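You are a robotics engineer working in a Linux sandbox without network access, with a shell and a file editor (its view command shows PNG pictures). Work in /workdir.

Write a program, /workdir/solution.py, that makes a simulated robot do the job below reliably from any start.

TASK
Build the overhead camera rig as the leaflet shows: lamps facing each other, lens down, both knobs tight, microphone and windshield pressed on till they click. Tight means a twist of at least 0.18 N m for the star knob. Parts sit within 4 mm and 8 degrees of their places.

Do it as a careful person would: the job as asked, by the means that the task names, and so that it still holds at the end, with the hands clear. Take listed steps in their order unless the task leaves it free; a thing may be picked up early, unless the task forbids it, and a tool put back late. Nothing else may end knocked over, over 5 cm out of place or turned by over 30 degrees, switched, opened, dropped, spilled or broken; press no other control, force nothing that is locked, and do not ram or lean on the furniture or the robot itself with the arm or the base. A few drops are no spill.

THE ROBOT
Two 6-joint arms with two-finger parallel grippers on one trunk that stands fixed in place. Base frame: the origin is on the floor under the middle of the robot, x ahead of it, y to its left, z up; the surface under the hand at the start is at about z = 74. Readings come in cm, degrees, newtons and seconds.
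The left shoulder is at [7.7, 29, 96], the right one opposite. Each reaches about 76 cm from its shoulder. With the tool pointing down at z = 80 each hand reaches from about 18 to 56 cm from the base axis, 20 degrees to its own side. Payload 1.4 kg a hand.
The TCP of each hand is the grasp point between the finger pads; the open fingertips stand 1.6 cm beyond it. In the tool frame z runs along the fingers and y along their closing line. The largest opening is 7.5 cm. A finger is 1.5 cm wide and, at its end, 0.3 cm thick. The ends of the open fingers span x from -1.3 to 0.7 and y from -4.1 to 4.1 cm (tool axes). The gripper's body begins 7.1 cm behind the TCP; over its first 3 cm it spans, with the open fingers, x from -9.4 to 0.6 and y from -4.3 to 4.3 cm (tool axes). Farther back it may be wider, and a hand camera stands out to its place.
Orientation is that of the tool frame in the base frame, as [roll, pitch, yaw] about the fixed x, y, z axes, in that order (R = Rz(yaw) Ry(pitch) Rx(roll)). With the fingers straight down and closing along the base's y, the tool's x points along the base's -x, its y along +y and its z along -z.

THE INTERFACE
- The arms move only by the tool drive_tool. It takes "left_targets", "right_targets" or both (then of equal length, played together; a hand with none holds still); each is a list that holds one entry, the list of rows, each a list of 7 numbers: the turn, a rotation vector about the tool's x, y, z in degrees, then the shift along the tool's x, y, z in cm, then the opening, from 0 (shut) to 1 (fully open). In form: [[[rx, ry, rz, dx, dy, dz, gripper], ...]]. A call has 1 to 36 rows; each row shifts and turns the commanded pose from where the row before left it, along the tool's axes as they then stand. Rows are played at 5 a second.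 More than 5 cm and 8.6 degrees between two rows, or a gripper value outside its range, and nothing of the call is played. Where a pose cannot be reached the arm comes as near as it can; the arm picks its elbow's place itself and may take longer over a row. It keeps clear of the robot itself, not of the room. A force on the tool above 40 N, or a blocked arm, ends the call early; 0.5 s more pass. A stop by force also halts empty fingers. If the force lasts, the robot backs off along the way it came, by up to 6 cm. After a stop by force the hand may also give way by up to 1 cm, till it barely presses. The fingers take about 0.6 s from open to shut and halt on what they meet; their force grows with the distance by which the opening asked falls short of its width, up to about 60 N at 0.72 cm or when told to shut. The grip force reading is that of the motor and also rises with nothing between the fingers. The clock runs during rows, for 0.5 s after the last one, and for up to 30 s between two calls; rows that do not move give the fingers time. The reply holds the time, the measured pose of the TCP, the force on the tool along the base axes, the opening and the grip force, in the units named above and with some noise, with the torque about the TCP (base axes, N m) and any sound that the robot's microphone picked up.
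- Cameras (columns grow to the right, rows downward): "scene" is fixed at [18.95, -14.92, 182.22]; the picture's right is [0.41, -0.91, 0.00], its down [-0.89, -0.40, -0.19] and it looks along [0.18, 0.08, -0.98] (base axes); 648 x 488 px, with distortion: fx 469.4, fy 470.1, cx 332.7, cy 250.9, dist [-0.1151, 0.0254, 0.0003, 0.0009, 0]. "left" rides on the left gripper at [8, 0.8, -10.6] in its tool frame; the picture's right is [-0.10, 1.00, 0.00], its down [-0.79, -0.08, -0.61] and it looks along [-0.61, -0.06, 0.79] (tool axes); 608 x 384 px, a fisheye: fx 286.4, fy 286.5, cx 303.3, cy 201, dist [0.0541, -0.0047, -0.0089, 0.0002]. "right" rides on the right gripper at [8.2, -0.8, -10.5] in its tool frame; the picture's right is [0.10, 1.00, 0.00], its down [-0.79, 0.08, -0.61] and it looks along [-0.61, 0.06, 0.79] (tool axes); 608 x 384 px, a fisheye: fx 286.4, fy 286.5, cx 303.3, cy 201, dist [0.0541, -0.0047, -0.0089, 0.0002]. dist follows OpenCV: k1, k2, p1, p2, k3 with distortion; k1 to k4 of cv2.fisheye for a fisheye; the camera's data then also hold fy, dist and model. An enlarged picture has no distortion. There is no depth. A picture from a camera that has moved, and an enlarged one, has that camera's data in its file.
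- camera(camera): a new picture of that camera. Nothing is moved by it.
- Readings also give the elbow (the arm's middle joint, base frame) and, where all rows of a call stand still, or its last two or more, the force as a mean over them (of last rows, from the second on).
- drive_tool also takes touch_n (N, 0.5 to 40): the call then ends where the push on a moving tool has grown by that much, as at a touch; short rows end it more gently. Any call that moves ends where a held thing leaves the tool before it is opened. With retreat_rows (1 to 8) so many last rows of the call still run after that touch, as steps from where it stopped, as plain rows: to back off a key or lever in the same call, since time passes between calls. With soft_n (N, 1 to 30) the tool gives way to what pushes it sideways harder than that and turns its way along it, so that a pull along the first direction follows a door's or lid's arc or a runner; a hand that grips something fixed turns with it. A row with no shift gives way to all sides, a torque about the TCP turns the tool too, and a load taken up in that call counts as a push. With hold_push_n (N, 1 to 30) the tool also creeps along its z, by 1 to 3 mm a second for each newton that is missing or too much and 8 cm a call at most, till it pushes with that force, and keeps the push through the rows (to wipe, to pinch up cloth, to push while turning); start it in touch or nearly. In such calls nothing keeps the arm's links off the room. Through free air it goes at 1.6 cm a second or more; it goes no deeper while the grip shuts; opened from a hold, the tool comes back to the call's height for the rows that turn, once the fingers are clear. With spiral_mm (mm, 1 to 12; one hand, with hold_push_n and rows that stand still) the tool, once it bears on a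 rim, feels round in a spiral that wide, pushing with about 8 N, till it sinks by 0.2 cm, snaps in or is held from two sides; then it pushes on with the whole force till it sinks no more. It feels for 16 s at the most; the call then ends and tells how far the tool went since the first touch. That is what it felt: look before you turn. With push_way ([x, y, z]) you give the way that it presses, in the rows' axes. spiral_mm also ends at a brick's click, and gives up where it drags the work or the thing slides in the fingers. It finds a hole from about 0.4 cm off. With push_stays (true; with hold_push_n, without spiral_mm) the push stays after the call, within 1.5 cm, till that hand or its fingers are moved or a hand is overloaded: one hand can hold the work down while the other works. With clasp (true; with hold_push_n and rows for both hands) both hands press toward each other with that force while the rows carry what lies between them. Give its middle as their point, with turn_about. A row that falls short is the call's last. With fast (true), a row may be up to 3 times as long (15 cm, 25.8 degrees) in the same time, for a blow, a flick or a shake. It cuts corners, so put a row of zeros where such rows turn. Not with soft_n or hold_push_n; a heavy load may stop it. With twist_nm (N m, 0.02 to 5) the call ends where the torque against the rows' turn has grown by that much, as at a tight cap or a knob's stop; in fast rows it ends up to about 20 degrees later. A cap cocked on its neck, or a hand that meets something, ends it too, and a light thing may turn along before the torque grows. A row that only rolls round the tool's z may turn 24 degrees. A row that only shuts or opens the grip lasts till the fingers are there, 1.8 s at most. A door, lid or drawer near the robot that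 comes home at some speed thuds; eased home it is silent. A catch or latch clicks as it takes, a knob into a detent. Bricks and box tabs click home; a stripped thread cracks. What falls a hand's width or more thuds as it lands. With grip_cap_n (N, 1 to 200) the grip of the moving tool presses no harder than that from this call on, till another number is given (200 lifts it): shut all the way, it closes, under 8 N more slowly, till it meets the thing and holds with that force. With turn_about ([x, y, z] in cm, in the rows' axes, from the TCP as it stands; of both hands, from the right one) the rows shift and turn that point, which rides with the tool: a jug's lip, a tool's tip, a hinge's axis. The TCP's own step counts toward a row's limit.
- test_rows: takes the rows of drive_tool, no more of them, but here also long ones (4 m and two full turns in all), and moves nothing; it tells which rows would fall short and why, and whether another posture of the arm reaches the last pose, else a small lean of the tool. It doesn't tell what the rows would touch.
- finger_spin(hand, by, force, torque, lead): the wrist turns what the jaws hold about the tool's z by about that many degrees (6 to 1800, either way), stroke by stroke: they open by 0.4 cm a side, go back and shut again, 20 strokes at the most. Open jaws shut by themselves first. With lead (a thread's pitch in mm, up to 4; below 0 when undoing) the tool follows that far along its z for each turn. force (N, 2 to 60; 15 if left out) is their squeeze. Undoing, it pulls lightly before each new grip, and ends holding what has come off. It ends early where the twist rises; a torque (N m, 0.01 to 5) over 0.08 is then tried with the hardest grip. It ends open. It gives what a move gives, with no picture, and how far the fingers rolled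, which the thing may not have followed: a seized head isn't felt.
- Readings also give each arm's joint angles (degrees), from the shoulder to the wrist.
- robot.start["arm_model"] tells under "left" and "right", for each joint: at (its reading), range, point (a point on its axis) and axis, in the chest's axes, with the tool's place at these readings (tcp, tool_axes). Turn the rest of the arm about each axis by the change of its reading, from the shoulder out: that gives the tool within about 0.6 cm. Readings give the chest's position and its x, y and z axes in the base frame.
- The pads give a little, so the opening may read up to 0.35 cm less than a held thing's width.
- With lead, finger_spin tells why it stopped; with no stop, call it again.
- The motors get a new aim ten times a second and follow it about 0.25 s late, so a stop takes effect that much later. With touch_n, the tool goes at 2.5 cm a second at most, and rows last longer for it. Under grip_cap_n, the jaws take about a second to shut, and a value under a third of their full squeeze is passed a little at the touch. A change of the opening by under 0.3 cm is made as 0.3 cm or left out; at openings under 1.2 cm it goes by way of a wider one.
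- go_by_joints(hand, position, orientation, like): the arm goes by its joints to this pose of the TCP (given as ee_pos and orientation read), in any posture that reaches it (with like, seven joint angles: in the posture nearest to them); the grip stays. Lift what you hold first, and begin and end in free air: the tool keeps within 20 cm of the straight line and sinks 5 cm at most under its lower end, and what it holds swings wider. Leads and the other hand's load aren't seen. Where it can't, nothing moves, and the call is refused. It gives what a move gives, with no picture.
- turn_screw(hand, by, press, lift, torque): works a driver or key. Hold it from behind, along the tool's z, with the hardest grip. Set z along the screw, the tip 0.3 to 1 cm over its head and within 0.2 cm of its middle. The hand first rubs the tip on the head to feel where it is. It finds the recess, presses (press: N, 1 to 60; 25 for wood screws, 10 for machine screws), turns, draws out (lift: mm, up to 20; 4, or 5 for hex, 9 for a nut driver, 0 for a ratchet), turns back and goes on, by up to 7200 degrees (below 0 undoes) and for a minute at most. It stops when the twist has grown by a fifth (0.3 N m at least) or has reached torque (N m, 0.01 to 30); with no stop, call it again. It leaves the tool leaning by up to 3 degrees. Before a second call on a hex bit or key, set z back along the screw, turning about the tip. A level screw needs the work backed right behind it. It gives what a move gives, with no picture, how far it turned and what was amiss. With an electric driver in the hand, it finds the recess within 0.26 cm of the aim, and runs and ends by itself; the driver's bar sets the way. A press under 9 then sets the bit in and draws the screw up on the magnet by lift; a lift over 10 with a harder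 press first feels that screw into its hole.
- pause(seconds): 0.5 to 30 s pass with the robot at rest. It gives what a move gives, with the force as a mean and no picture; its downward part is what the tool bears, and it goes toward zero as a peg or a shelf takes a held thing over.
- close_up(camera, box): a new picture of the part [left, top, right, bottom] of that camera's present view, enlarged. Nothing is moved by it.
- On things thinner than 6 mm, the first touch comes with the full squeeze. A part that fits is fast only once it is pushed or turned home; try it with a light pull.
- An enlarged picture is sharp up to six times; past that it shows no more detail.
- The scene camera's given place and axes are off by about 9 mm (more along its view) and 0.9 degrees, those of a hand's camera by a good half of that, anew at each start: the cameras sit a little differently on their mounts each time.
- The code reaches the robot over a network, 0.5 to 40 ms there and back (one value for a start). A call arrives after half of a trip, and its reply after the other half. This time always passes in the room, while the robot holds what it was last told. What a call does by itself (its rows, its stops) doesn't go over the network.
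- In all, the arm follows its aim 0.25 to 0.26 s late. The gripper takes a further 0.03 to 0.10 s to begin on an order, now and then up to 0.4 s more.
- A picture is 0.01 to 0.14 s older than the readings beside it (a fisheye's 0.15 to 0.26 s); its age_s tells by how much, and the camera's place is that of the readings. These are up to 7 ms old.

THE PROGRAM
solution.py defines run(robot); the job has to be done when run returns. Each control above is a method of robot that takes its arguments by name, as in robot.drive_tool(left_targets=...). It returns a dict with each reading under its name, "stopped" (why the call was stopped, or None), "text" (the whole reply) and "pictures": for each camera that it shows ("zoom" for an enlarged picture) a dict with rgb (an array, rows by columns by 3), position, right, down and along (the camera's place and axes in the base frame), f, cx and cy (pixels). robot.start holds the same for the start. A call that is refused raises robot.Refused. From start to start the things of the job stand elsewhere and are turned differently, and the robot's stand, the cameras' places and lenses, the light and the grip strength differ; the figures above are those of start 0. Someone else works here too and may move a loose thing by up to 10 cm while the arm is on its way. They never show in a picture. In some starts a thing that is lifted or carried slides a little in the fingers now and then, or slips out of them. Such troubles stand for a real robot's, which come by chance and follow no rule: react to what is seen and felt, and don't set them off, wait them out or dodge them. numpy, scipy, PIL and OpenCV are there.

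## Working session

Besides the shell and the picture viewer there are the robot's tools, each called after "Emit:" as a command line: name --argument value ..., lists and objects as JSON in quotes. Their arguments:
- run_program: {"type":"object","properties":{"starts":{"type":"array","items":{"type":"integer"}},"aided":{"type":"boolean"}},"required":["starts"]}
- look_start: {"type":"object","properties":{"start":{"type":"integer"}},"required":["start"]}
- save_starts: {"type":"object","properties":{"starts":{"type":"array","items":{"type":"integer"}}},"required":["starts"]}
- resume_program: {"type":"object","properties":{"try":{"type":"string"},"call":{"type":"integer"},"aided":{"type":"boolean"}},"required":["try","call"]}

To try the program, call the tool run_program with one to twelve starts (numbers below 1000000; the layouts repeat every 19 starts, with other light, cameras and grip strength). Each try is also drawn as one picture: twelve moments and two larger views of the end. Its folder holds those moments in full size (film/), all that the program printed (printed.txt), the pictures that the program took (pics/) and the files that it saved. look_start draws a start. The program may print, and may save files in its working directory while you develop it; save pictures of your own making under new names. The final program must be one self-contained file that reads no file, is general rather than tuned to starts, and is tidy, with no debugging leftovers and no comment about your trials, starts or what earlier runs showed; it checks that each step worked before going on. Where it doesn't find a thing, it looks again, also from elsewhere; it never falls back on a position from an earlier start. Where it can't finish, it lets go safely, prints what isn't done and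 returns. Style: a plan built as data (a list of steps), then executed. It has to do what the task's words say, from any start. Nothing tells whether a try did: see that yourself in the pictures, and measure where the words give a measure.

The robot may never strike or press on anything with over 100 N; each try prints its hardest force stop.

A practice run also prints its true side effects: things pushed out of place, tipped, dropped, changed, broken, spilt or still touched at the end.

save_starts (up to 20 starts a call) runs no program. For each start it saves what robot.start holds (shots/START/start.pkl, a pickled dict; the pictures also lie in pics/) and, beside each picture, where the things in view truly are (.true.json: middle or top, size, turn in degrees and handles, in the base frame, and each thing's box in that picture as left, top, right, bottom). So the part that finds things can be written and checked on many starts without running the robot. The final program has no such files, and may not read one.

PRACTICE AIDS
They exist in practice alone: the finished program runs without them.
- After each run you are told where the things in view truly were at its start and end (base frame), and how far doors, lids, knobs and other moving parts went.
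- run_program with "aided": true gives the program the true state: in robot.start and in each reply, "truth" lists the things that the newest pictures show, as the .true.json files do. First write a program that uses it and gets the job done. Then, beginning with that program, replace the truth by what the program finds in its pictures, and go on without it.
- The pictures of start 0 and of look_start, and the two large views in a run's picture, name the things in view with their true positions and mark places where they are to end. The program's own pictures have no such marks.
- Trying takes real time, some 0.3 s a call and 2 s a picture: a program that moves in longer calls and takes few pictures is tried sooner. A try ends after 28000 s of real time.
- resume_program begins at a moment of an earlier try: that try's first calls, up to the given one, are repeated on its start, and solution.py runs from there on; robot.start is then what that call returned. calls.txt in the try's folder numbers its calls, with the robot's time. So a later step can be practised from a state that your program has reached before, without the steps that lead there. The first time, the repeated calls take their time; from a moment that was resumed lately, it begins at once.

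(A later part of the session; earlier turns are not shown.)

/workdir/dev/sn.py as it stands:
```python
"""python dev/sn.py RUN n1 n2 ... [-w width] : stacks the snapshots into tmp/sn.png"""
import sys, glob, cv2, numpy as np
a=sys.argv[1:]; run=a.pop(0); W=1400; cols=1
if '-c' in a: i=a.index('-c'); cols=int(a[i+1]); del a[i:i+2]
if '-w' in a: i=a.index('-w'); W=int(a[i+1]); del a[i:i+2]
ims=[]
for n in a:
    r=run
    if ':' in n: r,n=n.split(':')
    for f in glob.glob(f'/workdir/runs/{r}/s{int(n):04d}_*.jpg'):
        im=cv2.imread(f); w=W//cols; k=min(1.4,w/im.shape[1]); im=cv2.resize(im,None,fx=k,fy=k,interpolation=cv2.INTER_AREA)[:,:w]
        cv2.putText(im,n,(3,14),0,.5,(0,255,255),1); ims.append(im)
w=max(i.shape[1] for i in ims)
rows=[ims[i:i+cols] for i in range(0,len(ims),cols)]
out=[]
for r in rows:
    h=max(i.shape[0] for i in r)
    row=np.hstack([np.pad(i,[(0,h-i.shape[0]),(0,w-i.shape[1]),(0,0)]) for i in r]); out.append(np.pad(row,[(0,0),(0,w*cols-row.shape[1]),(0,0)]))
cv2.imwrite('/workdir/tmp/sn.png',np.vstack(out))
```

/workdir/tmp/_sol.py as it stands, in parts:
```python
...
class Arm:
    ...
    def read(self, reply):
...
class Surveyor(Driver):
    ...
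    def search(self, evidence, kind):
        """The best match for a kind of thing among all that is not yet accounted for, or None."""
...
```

View /workdir/tmp/sn.png

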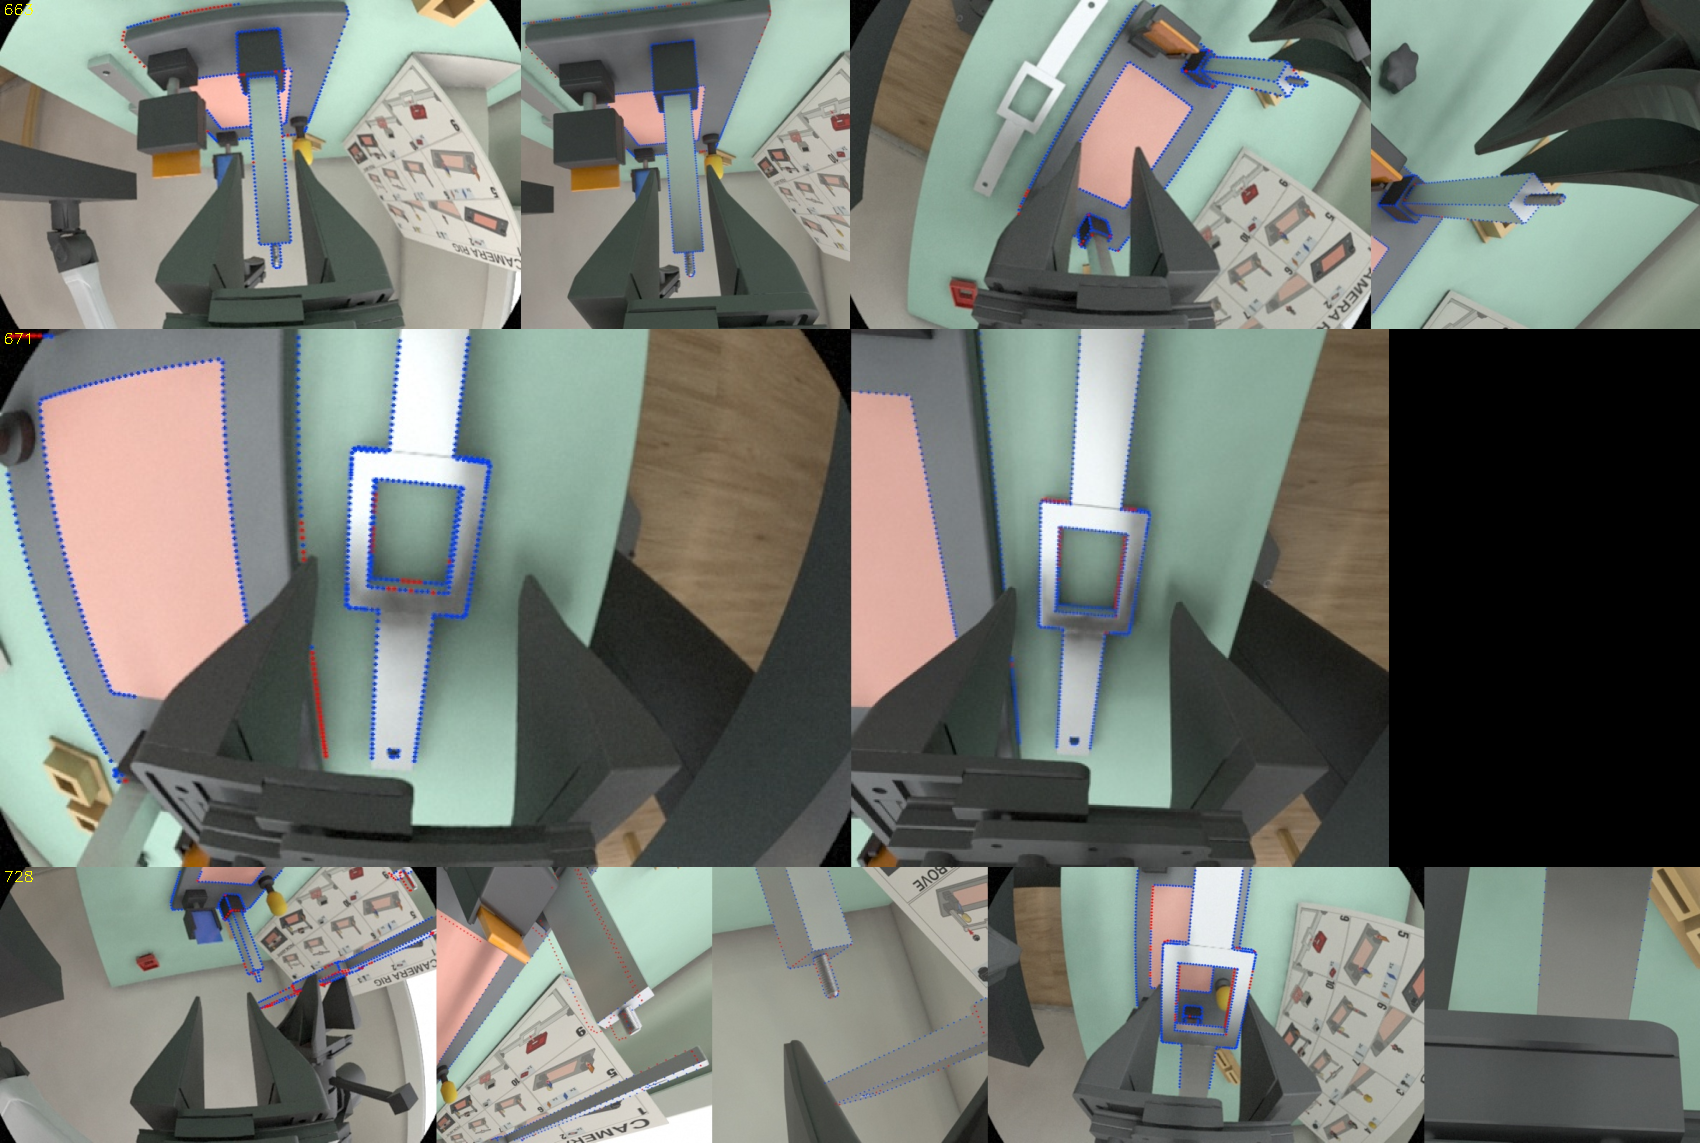

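```bash
cd /workdir && cat dev/src/d_lens.py; grep -E "^\[(65[0-9]|66[0-3]|72[0-9]) " runs/028_start21/log.txt | cut -c1-220
```

```text
# ------------------------------------------------------------------------------------ vision

class Lens:
    """The projection of a picture: fisheye, or pinhole for an enlarged one."""

    def __init__(self, picture):
        axes = np.array([picture['right'], picture['down'], picture['along']]).T
        self.given_pose = pose(picture['position'], Rotation.from_matrix(axes).as_matrix())
        self.focal = np.array([picture['f'], picture.get('fy', picture['f'])])
        self.centre = np.array([picture['cx'], picture['cy']])
        self.size = np.array(picture['rgb'].shape[1::-1])
        self.fisheye = np.r_[picture['dist'][::-1], 1] if picture.get('model') == 'fisheye' else None

    def project(self, points):
        if self.fisheye is None:
            return points[..., :2] / np.maximum(points[..., 2:], 1e-3) * self.focal + self.centre
        off_axis = np.minimum(np.arctan2(length(points[..., :2]), points[..., 2]), 1.5)[..., None]
        return unit(points[..., :2]) * off_axis * np.polyval(self.fisheye, off_axis ** 2) * self.focal + self.centre

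    def rays(self, pixels):
        flat = (pixels - self.centre) / self.focal
        if self.fisheye is None:
            return unit(np.concatenate([flat, np.ones_like(flat[..., :1])], -1))
        off_axis = radius = length(flat)[..., None]
        for _ in range(6):
            off_axis = radius / np.polyval(self.fisheye, off_axis ** 2)
        return np.concatenate([unit(flat) * np.sin(off_axis), np.cos(off_axis)], -1)

    def shows(self, pixels, border=0):
        return ((pixels >= border) & (pixels <= self.size - 1 - border)).all(-1)


MIX = np.array([[1 / 3, 1 / 3, 1 / 3], [1.5, -1.5, 0], [-.5, -.5, 1]], np.float32)
TINTS = np.array([colour or [np.nan] * 3 for colour in COLOURS.values()]) @ MIX.T


def sample(image, pixels):
    """The image's values at an array of pixel positions."""
    flat = np.asarray(pixels, np.float32).reshape(-1, 2)
    padded = np.resize(flat, (len(flat) // 512 + 1, 512, 2))
    values = cv2.remap(image, padded, None, cv2.INTER_LINEAR, borderMode=cv2.BORDER_REPLICATE)
    return values.reshape(-1, *image.shape[2:])[:len(flat)].reshape(pixels.shape[:-1] + image.shape[2:])


def cast(frames, origin, rays):
    """Distance, normal, material and index of the shaped frame that each ray meets first."""
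    distance, normal = np.full(len(rays), np.inf), np.zeros((len(rays), 3))
    material, index = np.zeros(len(rays), int), np.full(len(rays), -1)
    for i, frame in enumerate(frames):
        T = frame.world
        centre = apply(T, frame.shape.middle) - origin
        near = np.flatnonzero(centre @ centre - np.maximum(rays @ centre, 0) ** 2 < frame.shape.radius ** 2)
        if len(near):
            t, n, m = frame.shape.cast(apply(inv(T), origin), rays[near] @ T[:3, :3])
            first = t < distance[near]
            near = near[first]
            distance[near], normal[near], material[near], index[near] = t[first], n[first] @ T[:3, :3].T, m[first], i
    return distance, normal, material, index


def screened(eye, points, balls):
    """Whether any of the balls lies between the eye and each point."""
    rays, centres = points - eye, balls[:, :3] - eye[..., None, :]
    along = ((centres * rays[..., None, :]).sum(-1) / (rays ** 2).sum(-1)[..., None]).clip(0, 1)
    return (length(centres - along[..., None] * rays[..., None, :]) < balls[:, 3]).any(-1)


@dataclass
class Edges:
    """Points on the visible edges of one thing in one view."""
    view: object
    thing: Frame
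    points: np.ndarray      # in the thing's frame
    pixels: np.ndarray
    normals: np.ndarray
    contrast: np.ndarray    # the expected step in colour along each normal; zero where unknown
    scale: float            # pixels per cm

    def match(self, reach):
        """Finds each point's edge in the picture within `reach` cm, favouring a shift that all agree on."""
        R = int(np.clip(reach * self.scale, 3, 70))
        steps, along = np.arange(-R, R + 1), self.normals[:, ::-1] * [1, -1]
        lines = self.pixels[:, None] + np.arange(-R - 1, R + 2)[:, None] * self.normals[:, None]
        profile = sum(sample(self.view.features, lines + a * along[:, None]) for a in (-2, 0, 2)) / 3
        slope = (profile[:, 2:] - profile[:, :-2]) / (profile[..., :1].mean(1, keepdims=True) + 20)
        expected = length(self.contrast)[:, None]
        response = np.where(expected > 0, (slope * unit(self.contrast)[:, None]).sum(2), length(slope))
        strength = np.clip((response - .02) / (.06 + .1 * expected), 0, 1) * np.where(expected > 0, 1, .6)
        rows, centre, width = np.arange(len(lines)), 0, R
        if R > 6:
            width = max(R // 3, 3)
            shifts = grid(*[np.linspace(-.75 * R, .75 * R, 19)] * 2).reshape(-1, 2)
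            offsets = np.clip(np.round(shifts @ self.normals.T), -R, R).astype(int)
            blurred = ndimage.uniform_filter1d(ndimage.maximum_filter1d(strength, width), width)
            votes = blurred[rows, offsets + R].mean(1) * (1 - .15 * (length(shifts) / R) ** 2)
            centre = offsets[votes.argmax(), :, None]
        peak = response == ndimage.maximum_filter1d(response, 3)
        peak[:, [0, -1]] = False
        merit = peak * (strength + .3 * response) * np.exp(-((steps - centre) / width) ** 2)
        j = merit.argmax(1).clip(1, 2 * R - 1)
        before, top, after = response[rows, j - 1], response[rows, j], response[rows, j + 1]
        offset = steps[j] + np.clip(.5 * (before - after) / np.minimum(before - 2 * top + after, -1e-6), -.5, .5)
        self.found = self.pixels + offset[:, None] * self.normals
        self.weight = strength[rows, j] * peak[rows, j]
        self.noise, self.width = .45 + .012 * self.scale, width

    def misses(self):
        return ((self.found - self.view.pixels(apply(self.thing.world, self.points))) * self.normals).sum(1)

    def hits(self):
        return (np.minimum(3 * self.weight, 1) * (np.abs(self.misses()) < 2.2 * self.noise)).sum()

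    def jacobian(self, frames):
        points = apply(self.thing.world, self.points)
        moved = self.view.pixels(points + 1e-3 * np.eye(3)[:, None]) - self.view.pixels(points)
        gradient = (moved * self.normals).sum(2).T * 1e3
        J = np.zeros((len(points), len(frames), 6))
        for i, frame in enumerate(frames):
            sign = self.thing.rides_on(frame) - self.view.camera.rides_on(frame)
            if sign:
                T = frame.world
                local = gradient @ T[:3, :3]
                J[:, i] = sign * np.c_[local, np.radians(np.cross(apply(inv(T), points), local))]
        return J.reshape(len(points), -1)


class View:
    """One picture, with the frame of the camera that took it and the balls that fill the other arm."""

    def __init__(self, picture, arm, screen):
        self.screen = screen
        self.lens, self.rgb = Lens(picture), picture['rgb'].astype(np.float32)
        self.features = cv2.GaussianBlur(self.rgb, (0, 0), .8) @ MIX.T
        self.arm, self.q, self.camera, self.hand = arm, arm.q, arm.camera, [arm.fingers, arm.palm]

    def freeze(self):
        """Leaves the view where it was taken, so that it stays true when the arm moves on."""
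        camera = Frame(self.camera.world)
        self.hand = [Frame(inv(camera.T) @ part.world, camera, part.shape) for part in self.hand]
        self.camera = camera
        return self

    def pixels(self, points):
        return self.lens.project(apply(inv(self.camera.world), points))

    def edges(self, thing, others, spacing=5):
        shape, T, eye = thing.shape, thing.world, self.camera.world[:3, 3]
        scale = self.lens.focal[0] / length(apply(T, shape.middle) - eye)
        facing = ((apply(inv(T), eye) - shape.corners[shape.edges[:, 0]])[:, None] * shape.normals).sum(2) > 0
        ends = apply(T, shape.corners)[shape.edges[(facing[:, 0] != facing[:, 1]) | (shape.crease & facing.all(1))]]
        spans = length(unit(ends[:, 0] - eye) - unit(ends[:, 1] - eye)) * self.lens.focal[0]
        counts = (spans / max(spacing, scale / 6) + np.arange(len(ends)) * .618 % 1).astype(int)
        edge = np.repeat(np.arange(len(ends)), counts)
        share = (np.arange(len(edge)) - (np.cumsum(counts) - counts)[edge] + .5) / counts[edge]
        tangents = (ends[:, 1] - ends[:, 0])[edge]
        points = ends[edge, 0] + tangents * share[:, None]
        inside = self.lens.shows(self.pixels(points), 4) & ~screened(eye, points, self.screen)
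        points, tangents = points[inside], unit(tangents[inside])
        across = unit(np.cross(points - eye, tangents))
        frames = list(dict.fromkeys([thing, *others, *self.hand]))
        (d1, n1, m1, _), (d2, n2, m2, _) = [cast(frames, eye, unit(points + a * across - eye)) for a in (.004, -.004)]
        seen = (np.maximum(d1, d2) > length(points - eye) - .05) & (
            (m1 != m2) | ((n1 * n2).sum(1) < .85) | (np.abs(np.minimum(d1, 1e3) - np.minimum(d2, 1e3)) > .25))
        if seen.sum() < 4:
            return None
        points, tangents, across, a, b = points[seen], tangents[seen], across[seen], TINTS[m1[seen]], TINTS[m2[seen]]
        pixels = self.pixels(points)
        normals = unit(self.pixels(points + .01 * tangents) - pixels)[:, ::-1] * [1, -1]
        normals *= np.sign(((self.pixels(points + .01 * across) - pixels) * normals).sum(1))[:, None]
        contrast = np.nan_to_num((a - b) / ((a + b)[:, :1] / 2 + 20))
        contrast[length(contrast) < .3] = 0
        return Edges(self, thing, apply(inv(T), points), pixels, normals, contrast, scale)


def spread(frame, shift, turning, axes=np.eye(4)):
    """A covariance of a frame's pose in its own axes, from standard deviations along the given axes."""
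    R = np.kron(np.eye(2), frame.world[:3, :3].T @ axes[:3, :3])
    return R @ np.diag(np.r_[np.broadcast_to(shift, 3), np.broadcast_to(turning, 3)] ** 2.0) @ R.T


def on_table(frame, shift=1.0, yaw=12.0):
    return spread(frame, (shift, shift, .02), (.2, .2, yaw))


def in_slot(frame):
    return spread(frame, (.15, .15, .05), (2, 2, 3))


def in_hand(frame):
    """The pads fix a part along their closing line; it can slide and swivel between them."""
    return spread(frame, (.4, .08, .4), (2, 8, 2), frame.parent.world)


def in_seat(frame):
    return spread(frame, .3, 4)


def in_place(frame):
    """The rig has some play, and the more so the higher up."""
    sway = .03 + .006 * (frame.world[2, 3] - TABLE)
    return spread(frame, (sway, sway, .03), .5)


@dataclass
class Fit:
    support: dict       # per thing: the share of its edges that the pictures bear out
    clearest: dict      # the same in the one picture that shows it best
    poorest: dict       # and in the one that bears it out least
    information: dict   # per frame: what the pictures alone tell about it

    def covariance(self, frame):
        return np.linalg.inv(self.information[frame] + 1e-3 * np.eye(6))


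def fit(views, things, others, priors, reaches=(.5, .2, .08, .05)):
    """Moves the frames in `priors` (frame: covariance) till the things' edges lie on those in the pictures."""
    frames = list(priors)
    starts = [frame.T for frame in frames]
    prior = linalg.block_diag(*[np.linalg.inv(priors[frame]) for frame in frames])
    for reach in reaches:
        found = [e for view in views for thing in things if (e := view.edges(thing, [*things, *others]))]
        for edges in found:
            edges.match(reach)
        for relax in (.5, .3, .2, .12):
            H, b = np.zeros_like(prior), np.zeros(len(prior))
            for edges in found:
                misses, J = edges.misses(), edges.jacobian(frames)
                tolerance = max(relax * edges.width, 1.5 * edges.noise)
                if relax == .5:
                    tolerance += np.median(np.abs(misses))
                weight = edges.weight / (1 + (misses / tolerance) ** 2) ** 2 / edges.noise ** 2
                weight *= min(1, 50 / len(misses))
                H, b = H + J.T @ (J * weight[:, None]), b + J.T @ (misses * weight)
            drift = np.concatenate([delta(start, frame.T) for start, frame in zip(starts, frames)])
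            for frame, step in zip(frames, np.linalg.solve(H + prior, b - prior @ drift).reshape(-1, 6)):
                frame.T = frame.T @ motion(step)
    support, clearest, poorest = {}, {}, {}
    for thing in things:
        hits, counts = np.array([(0, 0)] + [(e.hits(), len(e.points)) for e in found if e.thing is thing]).T
        support[thing], clearest[thing] = hits.sum() / (counts.sum() + 5), (hits / (counts + 15)).max()
        poorest[thing] = min(((hits + 10) / (counts + 10)).min(), clearest[thing])
    information = {frame: H[6 * i:6 * i + 6, 6 * i:6 * i + 6] for i, frame in enumerate(frames)}
    return Fit(support, clearest, poorest, information)
[650 706s]      sink 1.0 [-0.11  0.03  1.08  0.02  0.3  -0.02] [ 0.2  0.3 -0.1]
[651 707s]      sink 1.0 [-0.09  0.01  0.05 -0.03  0.4   0.01] [ 0.6 -0.1  0.7]
[652 708s]      sink 3.4 [-0.12  0.04 -0.   -0.23  0.09  0.2 ] [ 0.7 -0.9  3.7]
[657 710s]    measure post [0.83 0.92] 0.83 moved [-0.01  0.02 -0.    0.14  0.07  0.14] left [-0.09 -0.08  0.09  0.04  0.32  0.14] right [-0.04 -0.01 -0.02 -0.01  0.1  -0.06]
[657 710s]       lash left [ 33.82  52.11  68.4   28.66  52.97 -43.66] [-0.01 -0.05  0.23 -0.21  0.04  0.16] [ 27.21  34.05 -24.27 -14.99  20.92   6.06] [0. 0. 0. 0. 0. 0.]
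[657 710s]    sunk [-0.01  0.02  0.05  0.02  0.51  0.09] 0
[663 713s]       trials [0.99 0.77 0.97]
[663 713s]    measure post [0.89 0.89] 0.89 moved [ 0.01 -0.03 -0.07 -0.32 -0.46 -0.04] left [-0.07 -0.04 -0.06  0.18 -0.06 -0.11] right [-0.   -0.01  0.02 -0.04 -0.04  0.03]
[663 713s]    seated [-0.   -0.01 -0.02 -0.31  0.05  0.05]
[663 713s] == cross bar
[663 713s]    checkpoint
[721 789s]    rig 0.67 0.54 [ 0.01 -0.08  0.    0.    0.    0.02]
[721 789s]       trials [0.68 0.39 0.39 0.66 0.66 0.66 0.42 0.39 0.66 0.66 0.66 0.39 0.39 0.66]
[721 789s]    post block [61.8  2.6] score 0.55 support 0.66
[721 789s]    post block [52.3 40.2] score 0.55 support 0.30
[721 789s]    post block [52.  37.1] score 0.49 support 0.19
[721 789s]    post block [52.1 47.9] score 0.48 support 0.32
[721 789s] post block [61.82  2.56] 0.37
[721 789s]    best pose 1.38
[722 801s]    lookout left 594 1.25 1.0 25.45
[724 806s]    locate left 0.81 [ 0.08 -0.17 -0.55  0.06 -0.04  0.01]
[727 806s]    locate right 0.88 [-0.08  0.13 -0.04  0.28 -0.13 -0.13]
[728 806s]    measure cross bar [0.81 0.76 0.16 0.81] 0.74 moved [-0.16  0.02  0.21  1.07 -0.41 -0.14] left [ 0.03  0.06  0.15  0.11 -0.08 -0.11] right [-0.01  0.01 -0.03  0.03  0.05  0.04]
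[728 806s]       lash right [ 3.16 35.32 62.24 81.35 82.23 92.19] [ 0.05 -0.21  0.28 -0.3  -0.35 -0.03] [ -11.85   82.45 -146.81   97.77    4.18  -24.89] [ 0.  0.  0. -0. -0.  0.]
[728 806s]    checkpoint
[729 808s]       settle [-0.73 -0.59  2.69] 0.36 [ 2.8 -0.7 -1.4]
```

```bash
cd /workdir && cat > dev/stat.py <<'E'
"""python dev/stat.py RUNPREFIX : per step: landings, largest sink force (and height where it began), worst lateral, lean, calls"""
import re,sys,glob,numpy as np
def arr(s): return np.array(s.split(),float)
for d in sorted(glob.glob(f'/workdir/runs/{sys.argv[1]}*')):
    steps=re.split(r'\n(?=\[\d+ \d+s\] == )',open(d+'/log.txt').read())[1:]
    out=[]
    for s in steps:
        name=re.search(r'== (.*)',s)[1]; n=len(re.findall(r'  at \[',s))
        sk=[(float(f),arr(a)) for f,a in re.findall(r'sink ([\d.]+) \[(.*?)\]',s)]
        lat=max([np.hypot(*a[:2]) for f,a in sk],default=0); F=max([f for f,a in sk],default=0)
        legs=len(re.findall(r' leg ',s)); m=s.count('MISHAP')
        out.append(f"{''.join(w[:2] for w in name.split())}:{n}"+(f"/{F:.0f}N" if F>4 else '')+(f"/lat{lat:.2f}" if lat>.25 else '')+(f"/{legs}legs" if legs>1 else '')+'!'*m)
    print(d.split('/')[-1],' '.join(out))
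E
python dev/stat.py 028; python dev/stat.py 026; grep -h ">>" runs/028_*/log.txt | sed 's/^\[[0-9 s]*\] *//' | sed 's/[0-9.]\+/N/g' | cut -c1-150 | sort | uniq -c | sort -rn | head -20
```

```text
028_start11 mi:1/18N/lat0.31 wi:3/18N/2legs rila:1 lela:1 blfi:1 orfi:1/7N ripo:1 lepo:1 crba:1 rikn:2/2legs lekn:1 cr:1 ca:1/2legs
028_start13 mi:1/18N/lat0.44 wi:1/18N/lat0.27 rila:2 lela:2 blfi:1/7N orfi:1/22N/lat0.27 ripo:1 lepo:1 crba:1/lat0.26 rikn:0/8legs!!!!!!!!
028_start15 mi:1/18N/lat0.27/2legs wi:1/11N rila:1/12N/lat0.28 lela:1 blfi:2/17N/lat0.41 orfi:1/17N/lat0.30 ripo:4 lepo:1 crba:1 rikn:1 lekn:1/2legs cr:1/5N ca:1/5N
028_start18 mi:1/18N/2legs wi:1/18N/2legs rila:1/3legs! lela:1 blfi:1 orfi:1/22N/lat5.94!!!!!!!!
028_start21 mi:3/18N/lat0.32/2legs wi:1/11N rila:1/16N/lat0.29 lela:2 blfi:3 orfi:2/17N ripo:9/13N/lat0.60/2legs! lepo:1 crba:80!!!!!!!!
028_start24 mi:1/18N/2legs wi:1/18N/2legs rila:1 lela:1 blfi:1 orfi:1/17N/lat0.30 ripo:3 lepo:1 crba:1/10N rikn:11 lekn:1 cr:1/2legs ca:1/5N
026_start11 mi:4/18N/lat0.25 wi:12/18N/lat0.28/3legs! rila:2/12N lela:6 blfi:3/12N!!!!!!!!
026_start13 mi:2/18N/lat0.30 wi:2/18N/lat0.30 rila:2/12N/lat0.25 lela:0!!!!!!!!
026_start15 mi:0!!!!!!!!
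026_start18 mi:2/18N/2legs wi:14/18N/2legs rila:2/2legs lela:2 blfi:2/7N orfi:2/12N ripo:2 lepo:8 crba:12/lat0.35 rikn:86/4legs!!!!!!!!
     12 >> heard: snap
      7 >> the right upper arm leant on something, up to N N
      4 >> stopped in row N (left hand): the torque grew by the amount asked; the commanded pose is now the measured one
      2 >> stopped in row N (right hand): the torque grew by the amount asked; the commanded pose is now the measured one
      1 >> the right upper arm leant on something, up to N N | heard: thud, thud | stopped in row N (right hand): the held thing left the tool; the commanded 
```

```bash
cd /workdir && cat dev/src/a_geom.py | sed -n 1,400p | grep -v "^$" | sed -n '1,260p' | grep -n -A14 -E "def (outline|distance|delta|motion|combine)"; sed -n '/^def best_fit/,/^def /p' dev/src/e_find.py
```

```text
54:def delta(A, B):
55-    """The shift and the rotation vector that lead from A to B, in A's axes."""
56-    D = inv(A) @ B
57-    return np.concatenate([D[..., :3, 3], Rotation.from_matrix(D[..., :3, :3]).as_rotvec(degrees=True)], -1)
58:def motion(d):
59-    """The pose that a shift and a rotation vector lead to."""
60-    d = np.array(d, float)
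61-    return pose(d[..., :3], Rotation.from_rotvec(d[..., 3:], degrees=True).as_matrix())
62-def length(v):
63-    return np.linalg.norm(v, axis=-1)
64-def unit(v):
65-    return v / (length(v)[..., None] + 1e-12)
66-def angle_between(a, b):
67-    return np.degrees(np.arccos(np.clip((unit(a) * unit(b)).sum(-1), -1, 1)))
68:def combine(A, B):
69-    """Every pose of A followed by every pose of B."""
70-    return (np.reshape(A, (-1, 1, 4, 4)) @ np.reshape(B, (1, -1, 4, 4))).reshape(-1, 4, 4)
71-def grid(*axes):
72-    return np.stack(np.meshgrid(*axes, indexing='ij'), -1).astype(float)
73-# ------------------------------------------------------------------------------------ shapes
74-COLOURS = {
75-    'table': (135, 175, 148), 'plate': (78, 78, 80), 'black': (38, 38, 38), 'pink': (225, 150, 135),
76-    'red': (160, 45, 42), 'yellow': (185, 150, 25), 'white': (205, 203, 195), 'wood': (175, 135, 80),
77-    'brass': (170, 135, 45), 'grey': (105, 103, 105), 'blue': (45, 85, 175), 'orange': (205, 115, 35),
78-    'led': (130, 120, 70), 'screen': None, 'steel': None, 'hole': None}
79-MATERIALS = list(COLOURS)
80-def box(x, y, z, rounding=0):
81-    """The corners of a box; x and y are either widths or ranges."""
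82-    x, y = [(-a / 2, a / 2) if np.isscalar(a) else a for a in (x, y)]
--
146:    def distance(self, points):
147-        """The points' signed distance from the boxes and cylinders that enclose the solids."""
148-        nearest = np.inf
149-        for middle, half, radius in self.blocks:
150-            d = np.abs(points - middle) - half
151-            if radius:
152-                d = np.stack([length((points - middle)[..., :2]) - radius, d[..., 2]], -1)
153-            nearest = np.minimum(nearest, length(np.maximum(d, 0)) + np.minimum(d.max(-1), 0))
154-        return nearest
155:    def outline(self):
156-        """Small balls (x, y, z, radius) along the edges of the shape's bounding box."""
157-        axes = [np.linspace(a, b, int((b - a) / 1.5) + 2) for a, b in zip(self.low + .1, self.high - .1)]
158-        points = grid(*axes).reshape(-1, 3)
159-        on_edge = (np.abs(points - self.middle) > self.high - self.middle - .11).sum(1) > 1
160-        return np.c_[points[on_edge], np.full(on_edge.sum(), .1)]
161-class Frame:
162-    """A pose relative to a parent frame (or to the robot's base), with or without a shape."""
163-    def __init__(self, T, parent=None, shape=None):
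164-        self.T, self.parent, self.shape = T, parent, shape
165-    @property
166-    def world(self):
167-        return self.T if self.parent is None else self.parent.world @ self.T
168-    def rides_on(self, frame):
169-        return self is frame or (self.parent is not None and self.parent.rides_on(frame))
def best_fit(views, things, others, priors, reaches, poses, enough=1.0):
    """Fits with the first thing starting from each of several poses, and keeps the best outcome.

    It ends once every picture bears the thing out `enough`. Gives the fit, and the poses that did nearly as well."""
    thing, starts, trials = things[0], {frame: frame.T for frame in priors}, []
    for thing.T in poses:
        for frame, T in starts.items():
            frame.T = T
        result = fit(views, things, others, {**priors, thing: thing.stance(thing)}, reaches)
        trials.append((result.support[thing] + .02 * (not trials), result, {frame: frame.T for frame in (thing, *priors)}))
        if result.poorest[thing] > enough:
            break
    note('      trials', np.array([trial[0] for trial in trials[:14]]), level=3 + (len(trials) < 2))  #dbg
    trials.sort(key=lambda trial: -trial[0])
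    support, result, ends = trials[0]
    for frame, T in ends.items():
        frame.T = T
    return result, [ends[thing] for other, _, ends in trials[1:] if other > .7 * support]
```

```bash
cd /workdir && s() { sed -n "/== $2/,/== $3/p" runs/$1/log.txt | grep -E "sink|sunk|seated| at |leg" | cut -c1-120 | sed 's/^\[\([0-9]*\) [0-9]*s\] */\1 /' | tail -${4:-16}; echo; }; s 028_start21 "right post" "left post"; s 028_start13 "orange filter" "right post" 22; s 028_start15 "blue filter" "orange filter"; s 028_start21 "right lamp" "left lamp"
```

```text
543 sink 6.76 [-0.03 -0.16  0.25 -0.62 -0.01  0.05] [-0.9 -1.4  5.3]
544 sink 10 [-0.05 -0.28  0.34 -0.81  0.18  0.25] [ 0.2 -1.5 10.5]
549 sunk [ 0.08 -0.11  0.3  -0.22 -0.11 -0.03] 0
550 sink 1.0 [ 0.11 -0.13  0.29 -0.52 -0.21 -0.02] [2.6 2.4 3.2]
551 sink 3.4 [-0.03 -0.2   0.32 -0.54  0.    0.15] [-2.8 -0.6  5.4]
552 sink 6.76 [ 0.06 -0.29  0.39 -0.72  0.1   0.24] [1.9 1.1 7.1]
553 sink 11.46 [-0.15 -0.42  0.53 -0.92  0.49  0.32] [ 2.2  0.5 12.1]
554 sink 13.0 [-0.15 -0.46  0.57 -1.    0.58  0.36] [ 2.6  1.1 12.3]
560 sunk [ 0.08 -0.11  0.29 -0.17 -0.09  0.3 ] 0
561 sink 1.0 [-0.03 -0.16  0.3  -0.19 -0.01  0.36] [1.6 0.7 2.3]
562 sink 3.4 [-0.04 -0.25  0.39 -0.4   0.12  0.3 ] [1.6 0.4 3.4]
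563 sink 6.76 [-0.07 -0.3   0.42 -0.65  0.12  0.37] [-0.4 -1.2  6. ]
564 sink 11.46 [-0.2  -0.51  0.55 -1.    0.52  0.48] [ 0.5 -0.5 10.3]
565 sink 13.0 [-0.24 -0.55  0.6  -1.01  0.61  0.56] [ 1.5  0.9 12.6]
571 sunk [ 0.08 -0.02  0.19  0.   -0.01  0.2 ] 0
577 seated [0.06 0.07 0.25 0.92 0.06 0.04]

306 leg right 3.22 width 0.3 lean 20.34 20.0 hold [-0.14  0.    5.96] via None
331 at [-0.02 -0.23  3.61 -0.34 -0.08 -0.04] [1.4 2.2 3.3]
336 sink 1.0 [-0.02 -0.17  3.57 -0.1  -0.13  0.08] [1.4 2.1 5.6]
337 sink 3.4 [-0.11 -0.13  3.57  0.1  -0.07  0.14] [-1.  -2.1  4.1]
338 sink 6.76 [-0.11 -0.05  3.62 -0.02 -0.04  0.05] [0.4 1.1 9.2]
339 sink 11.46 [-0.05 -0.03  3.68  0.1  -0.07 -0.08] [-0.4 -0.1 12.5]
340 sink 17 [-0.03  0.03  3.78  0.21 -0.15 -0.1 ] [-0.9 -0.1 17.5]
345 sunk [ 0.1  -0.18  3.66 -0.21 -0.47 -0.88] 0
346 sink 1.0 [-0.06  0.02  3.03  0.03 -0.25 -0.01] [1.1 1.1 2. ]
347 sink 1.0 [ 0.06 -0.04  2.49 -0.01 -0.39 -0.02] [0.8 0.5 2.2]
348 sink 1.0 [ 0.05 -0.03  2.01  0.11 -0.39  0.02] [0.  0.2 2.1]
349 sink 1.0 [ 0.05 -0.05  1.59  0.11 -0.39 -0.08] [0.5 1.4 2.4]
350 sink 1.0 [ 0.05 -0.04  1.4   0.12 -0.4  -0.08] [-0.2 -0.2  2.5]
351 sink 3.4 [ 0.06 -0.12  0.72 -0.05  0.09 -0.16] [-5.8 -7.8  1.9]
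352 sink 3.4 [-0.04  0.02  0.3  -0.14  0.06 -0.  ] [-0.3 -0.3  2.1]
353 sink 3.4 [-0.01  0.01  0.15 -0.11  0.04 -0.1 ] [0.4 0.8 3.7]
354 sink 6.76 [ 0.02  0.03  0.18  0.15 -0.12 -0.04] [2.1 0.8 8.1]
355 sink 11.46 [ 0.01  0.11  0.24  0.39  0.08 -0.02] [ 0.8  0.2 12.9]
356 sink 18.05 [-0.04  0.22  0.29  0.75  0.08 -0.07] [ 1.3  1.6 19.9]
357 sink 22.1 [-0.09  0.25  0.34  0.62  0.07 -0.17] [-1.6 -2.3 22.1]
362 sunk [-0.03  0.05  0.04  0.75  0.91 -0.64] 0
368 seated [-0.03 -0.01  0.05 -0.06  0.08  0.17]

290 at [-0.21  0.    3.82  0.07  0.2   0.18] [1.3 0.9 4.7]
294 at [-0.12 -0.09  3.5  -0.13 -0.07 -0.16] [0.4 0.1 1. ]
299 sink 1.0 [ 0.15  0.07  2.94  0.48 -0.46  0.05] [ 0.7 -1.1  2.7]
300 sink 1.0 [ 0.16  0.08  2.72  0.64 -0.58  0.09] [-0.1 -0.1  4.1]
301 sink 1.0 [ 0.18  0.11  2.65  0.54 -0.72  0.06] [ 0.3 -0.1  3.3]
302 sink 3.4 [ 0.12  0.06  2.51  0.24 -0.63  0.18] [-0.1 -0.6  3.8]
303 sink 6.76 [ 0.09  0.07  2.06  0.02 -0.29 -0.3 ] [ 0.  -0.1  4.1]
304 sink 6.76 [ 0.1   0.04  1.58  0.02 -0.29 -0.3 ] [1.1 0.1 4.3]
305 sink 6.76 [ 0.11  0.    0.98  0.01 -0.36 -0.2 ] [0.8 0.5 3.9]
306 sink 6.76 [ 0.1   0.03  0.49  0.02 -0.38 -0.2 ] [0.6 0.8 4.7]
307 sink 6.76 [ 0.14  0.04  0.1   0.13 -0.3  -0.07] [-1.1  0.6  5.1]
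308 sink 6.76 [ 0.19  0.08  0.13  0.18 -0.38  0.03] [1.1 0.9 7.8]
309 sink 11.46 [ 0.28  0.07  0.18  0.22 -0.6   0.  ] [ 3.3  1.5 12.3]
310 sink 17 [ 0.38  0.16  0.31  0.31 -0.8  -0.03] [-0.9 -0.9 16.7]
315 sunk [ 0.01 -0.02  0.11 -0.01 -0.76 -0.24] 0
321 seated [ 0.   -0.04 -0.02 -0.31 -0.48 -0.26]

205 sink 11.46 [ 0.19  0.1   0.32  0.16 -0.28 -0.05] [ 0.9 -0.8 13.5]
206 sink 12 [ 0.18  0.11  0.32  0.27 -0.3   0.05] [ 0.5 -1.3 14.2]
211 sunk [0.01 0.05 0.3  0.2  0.27 0.14] 0
212 sink 1.0 [0.07 0.01 0.21 0.19 0.07 0.03] [0.2 0.6 2.6]
213 sink 3.4 [ 0.11  0.08  0.24  0.09 -0.03  0.03] [1.7 0.2 5.9]
214 sink 6.76 [ 0.15  0.1   0.27  0.17 -0.18 -0.07] [ 1.  -0.9  8.7]
215 sink 11.46 [ 0.2   0.04  0.31  0.3  -0.3  -0.06] [-0.2  0.2 12.6]
216 sink 15.6 [ 0.24  0.1   0.36  0.25 -0.38  0.06] [-0.8 -1.1 16. ]
221 sunk [-0.01  0.03  0.26  0.17  0.13 -0.11] 0
222 sink 1.0 [ 0.04 -0.01  0.18  0.17  0.14  0.  ] [-0.1  0.3  3.7]
223 sink 3.4 [ 0.08  0.05  0.23  0.16  0.04 -0.1 ] [ 0.4 -0.8  6.1]
224 sink 6.76 [ 0.13  0.08  0.27  0.25 -0.12 -0.2 ] [-1.  -1.   9.2]
225 sink 11.46 [ 0.19  0.08  0.34  0.28 -0.24 -0.08] [ 0.3  0.  11.8]
226 sink 15.6 [ 0.27  0.1   0.39  0.34 -0.33 -0.07] [ 1.5 -1.4 16.3]
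231 sunk [ 0.01  0.07  0.36  0.53  0.22 -0.22] 0
237 seated [-0.02 -0.01  0.12  0.43  1.12 -0.78]
```

```bash
cd /workdir && export OMP_NUM_THREADS=1 && dev/lg 028_start21 "lash|locate|lookout|sink" | sed -n '/== left post/,/== cross/p' | head -12; grep -h "measure" runs/028_start{11,13,15,24}/log.txt runs/026_start18/log.txt | grep "left.*right" | python -c "
import sys,re,collections,numpy as np
D=collections.defaultdict(list)
for l in sys.stdin:
    m=re.search(r'measure (.*?) \[(.*?)\]',l); D[m[1]].append(np.array(m[2].split(),float))
for k,v in D.items():
    print(k,len(v),np.sort([a[0] for a in v])[:4],np.sort([a[1:-1].min() if len(a)>2 else a[1] for a in v])[:6])
"; python dev/sn.py 028_start21 419 423 440 581 585 -c 3 -w 1800 2>&1 | tail -1; ls runs/028_start21 | grep -E "^s0(57|58|59)"
```

```text
[577 613s] == left post
[617 664s]    rig 0.84 0.66 [-0.   -0.   -0.   -0.    0.   -0.19]
[617 664s] post block [64.02  4.07] 0.48
[617 664s] post [65.01  7.22] 0.42
[620 676s]    measure post [0.82 0.94 0.86] 0.82 moved [0.01 0.1  0.07 0.05 0.02 1.32] left [ 0.01 -0.01  0.05  0.04 -0.03 -0.03]
[620 676s]    leg left 2.89 width 2 lean 44.59 45.0 hold [-0.86  0.    7.78] via None
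[624 680s]    measure post [0.91 0.95 0.59] 0.91 moved [ 0.02  0.02  0.01 -0.55 -0.06  0.72] left [ 0.01 -0.03  0.04 -0.    0.03 -0.02]
[627 685s]    shut 1.93 for 2
[628 687s]    best pose 1.09
[634 694s]    measure post [0.82 0.91] 0.82 moved [-0.09 -0.01  0.04 -0.16  0.13 -0.57] left [ 0.02 -0.03  0.02 -0.01  0.04  0.08] right [-0.01 -0.03 -0.01  0.07  0.1  -0.07]
[639 696s]    measure post [0.81 0.9 ] 0.81 moved [0.   0.   0.   0.01 0.03 0.02] left [-0.03  0.01 -0.02 -0.05  0.01  0.02] right [-0.01 -0.01 -0.   -0.02  0.02 -0.05]
[639 696s]    line up 0.9 [ 0.01  0.01  4.78 -0.01  0.13  0.17] [0.01 0.02 0.04 0.06 0.04 0.04]
microphone 17 [0.73 0.74 0.74 0.74] [0.87 0.87 0.88 0.88 0.91 0.91]
windshield 25 [0.67 0.67 0.69 0.69] [0.76 0.77 0.78 0.78 0.79 0.79]
lamp 55 [0.8  0.81 0.82 0.82] [0.46 0.8  0.8  0.82 0.82 0.83]
blue filter 26 [0.63 0.64 0.64 0.71] [0.75 0.78 0.81 0.81 0.81 0.82]
orange filter 28 [0.62 0.69 0.7  0.7 ] [0.83 0.84 0.84 0.84 0.85 0.85]
post 63 [0.84 0.84 0.84 0.85] [0.85 0.86 0.86 0.87 0.87 0.88]
cross bar 32 [0.84 0.85 0.86 0.86] [0.4  0.4  0.5  0.52 0.53 0.55]
star knob 55 [0.57 0.59 0.59 0.59] [0.46 0.5  0.54 0.73 0.73 0.74]
cradle 15 [0.8  0.81 0.82 0.82] [0.79 0.79 0.8  0.81 0.82 0.82]
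camera 17 [0.6  0.64 0.65 0.66] [0.74 0.75 0.78 0.8  0.82 0.83]
s0571_post.jpg
s0577_post.jpg
```

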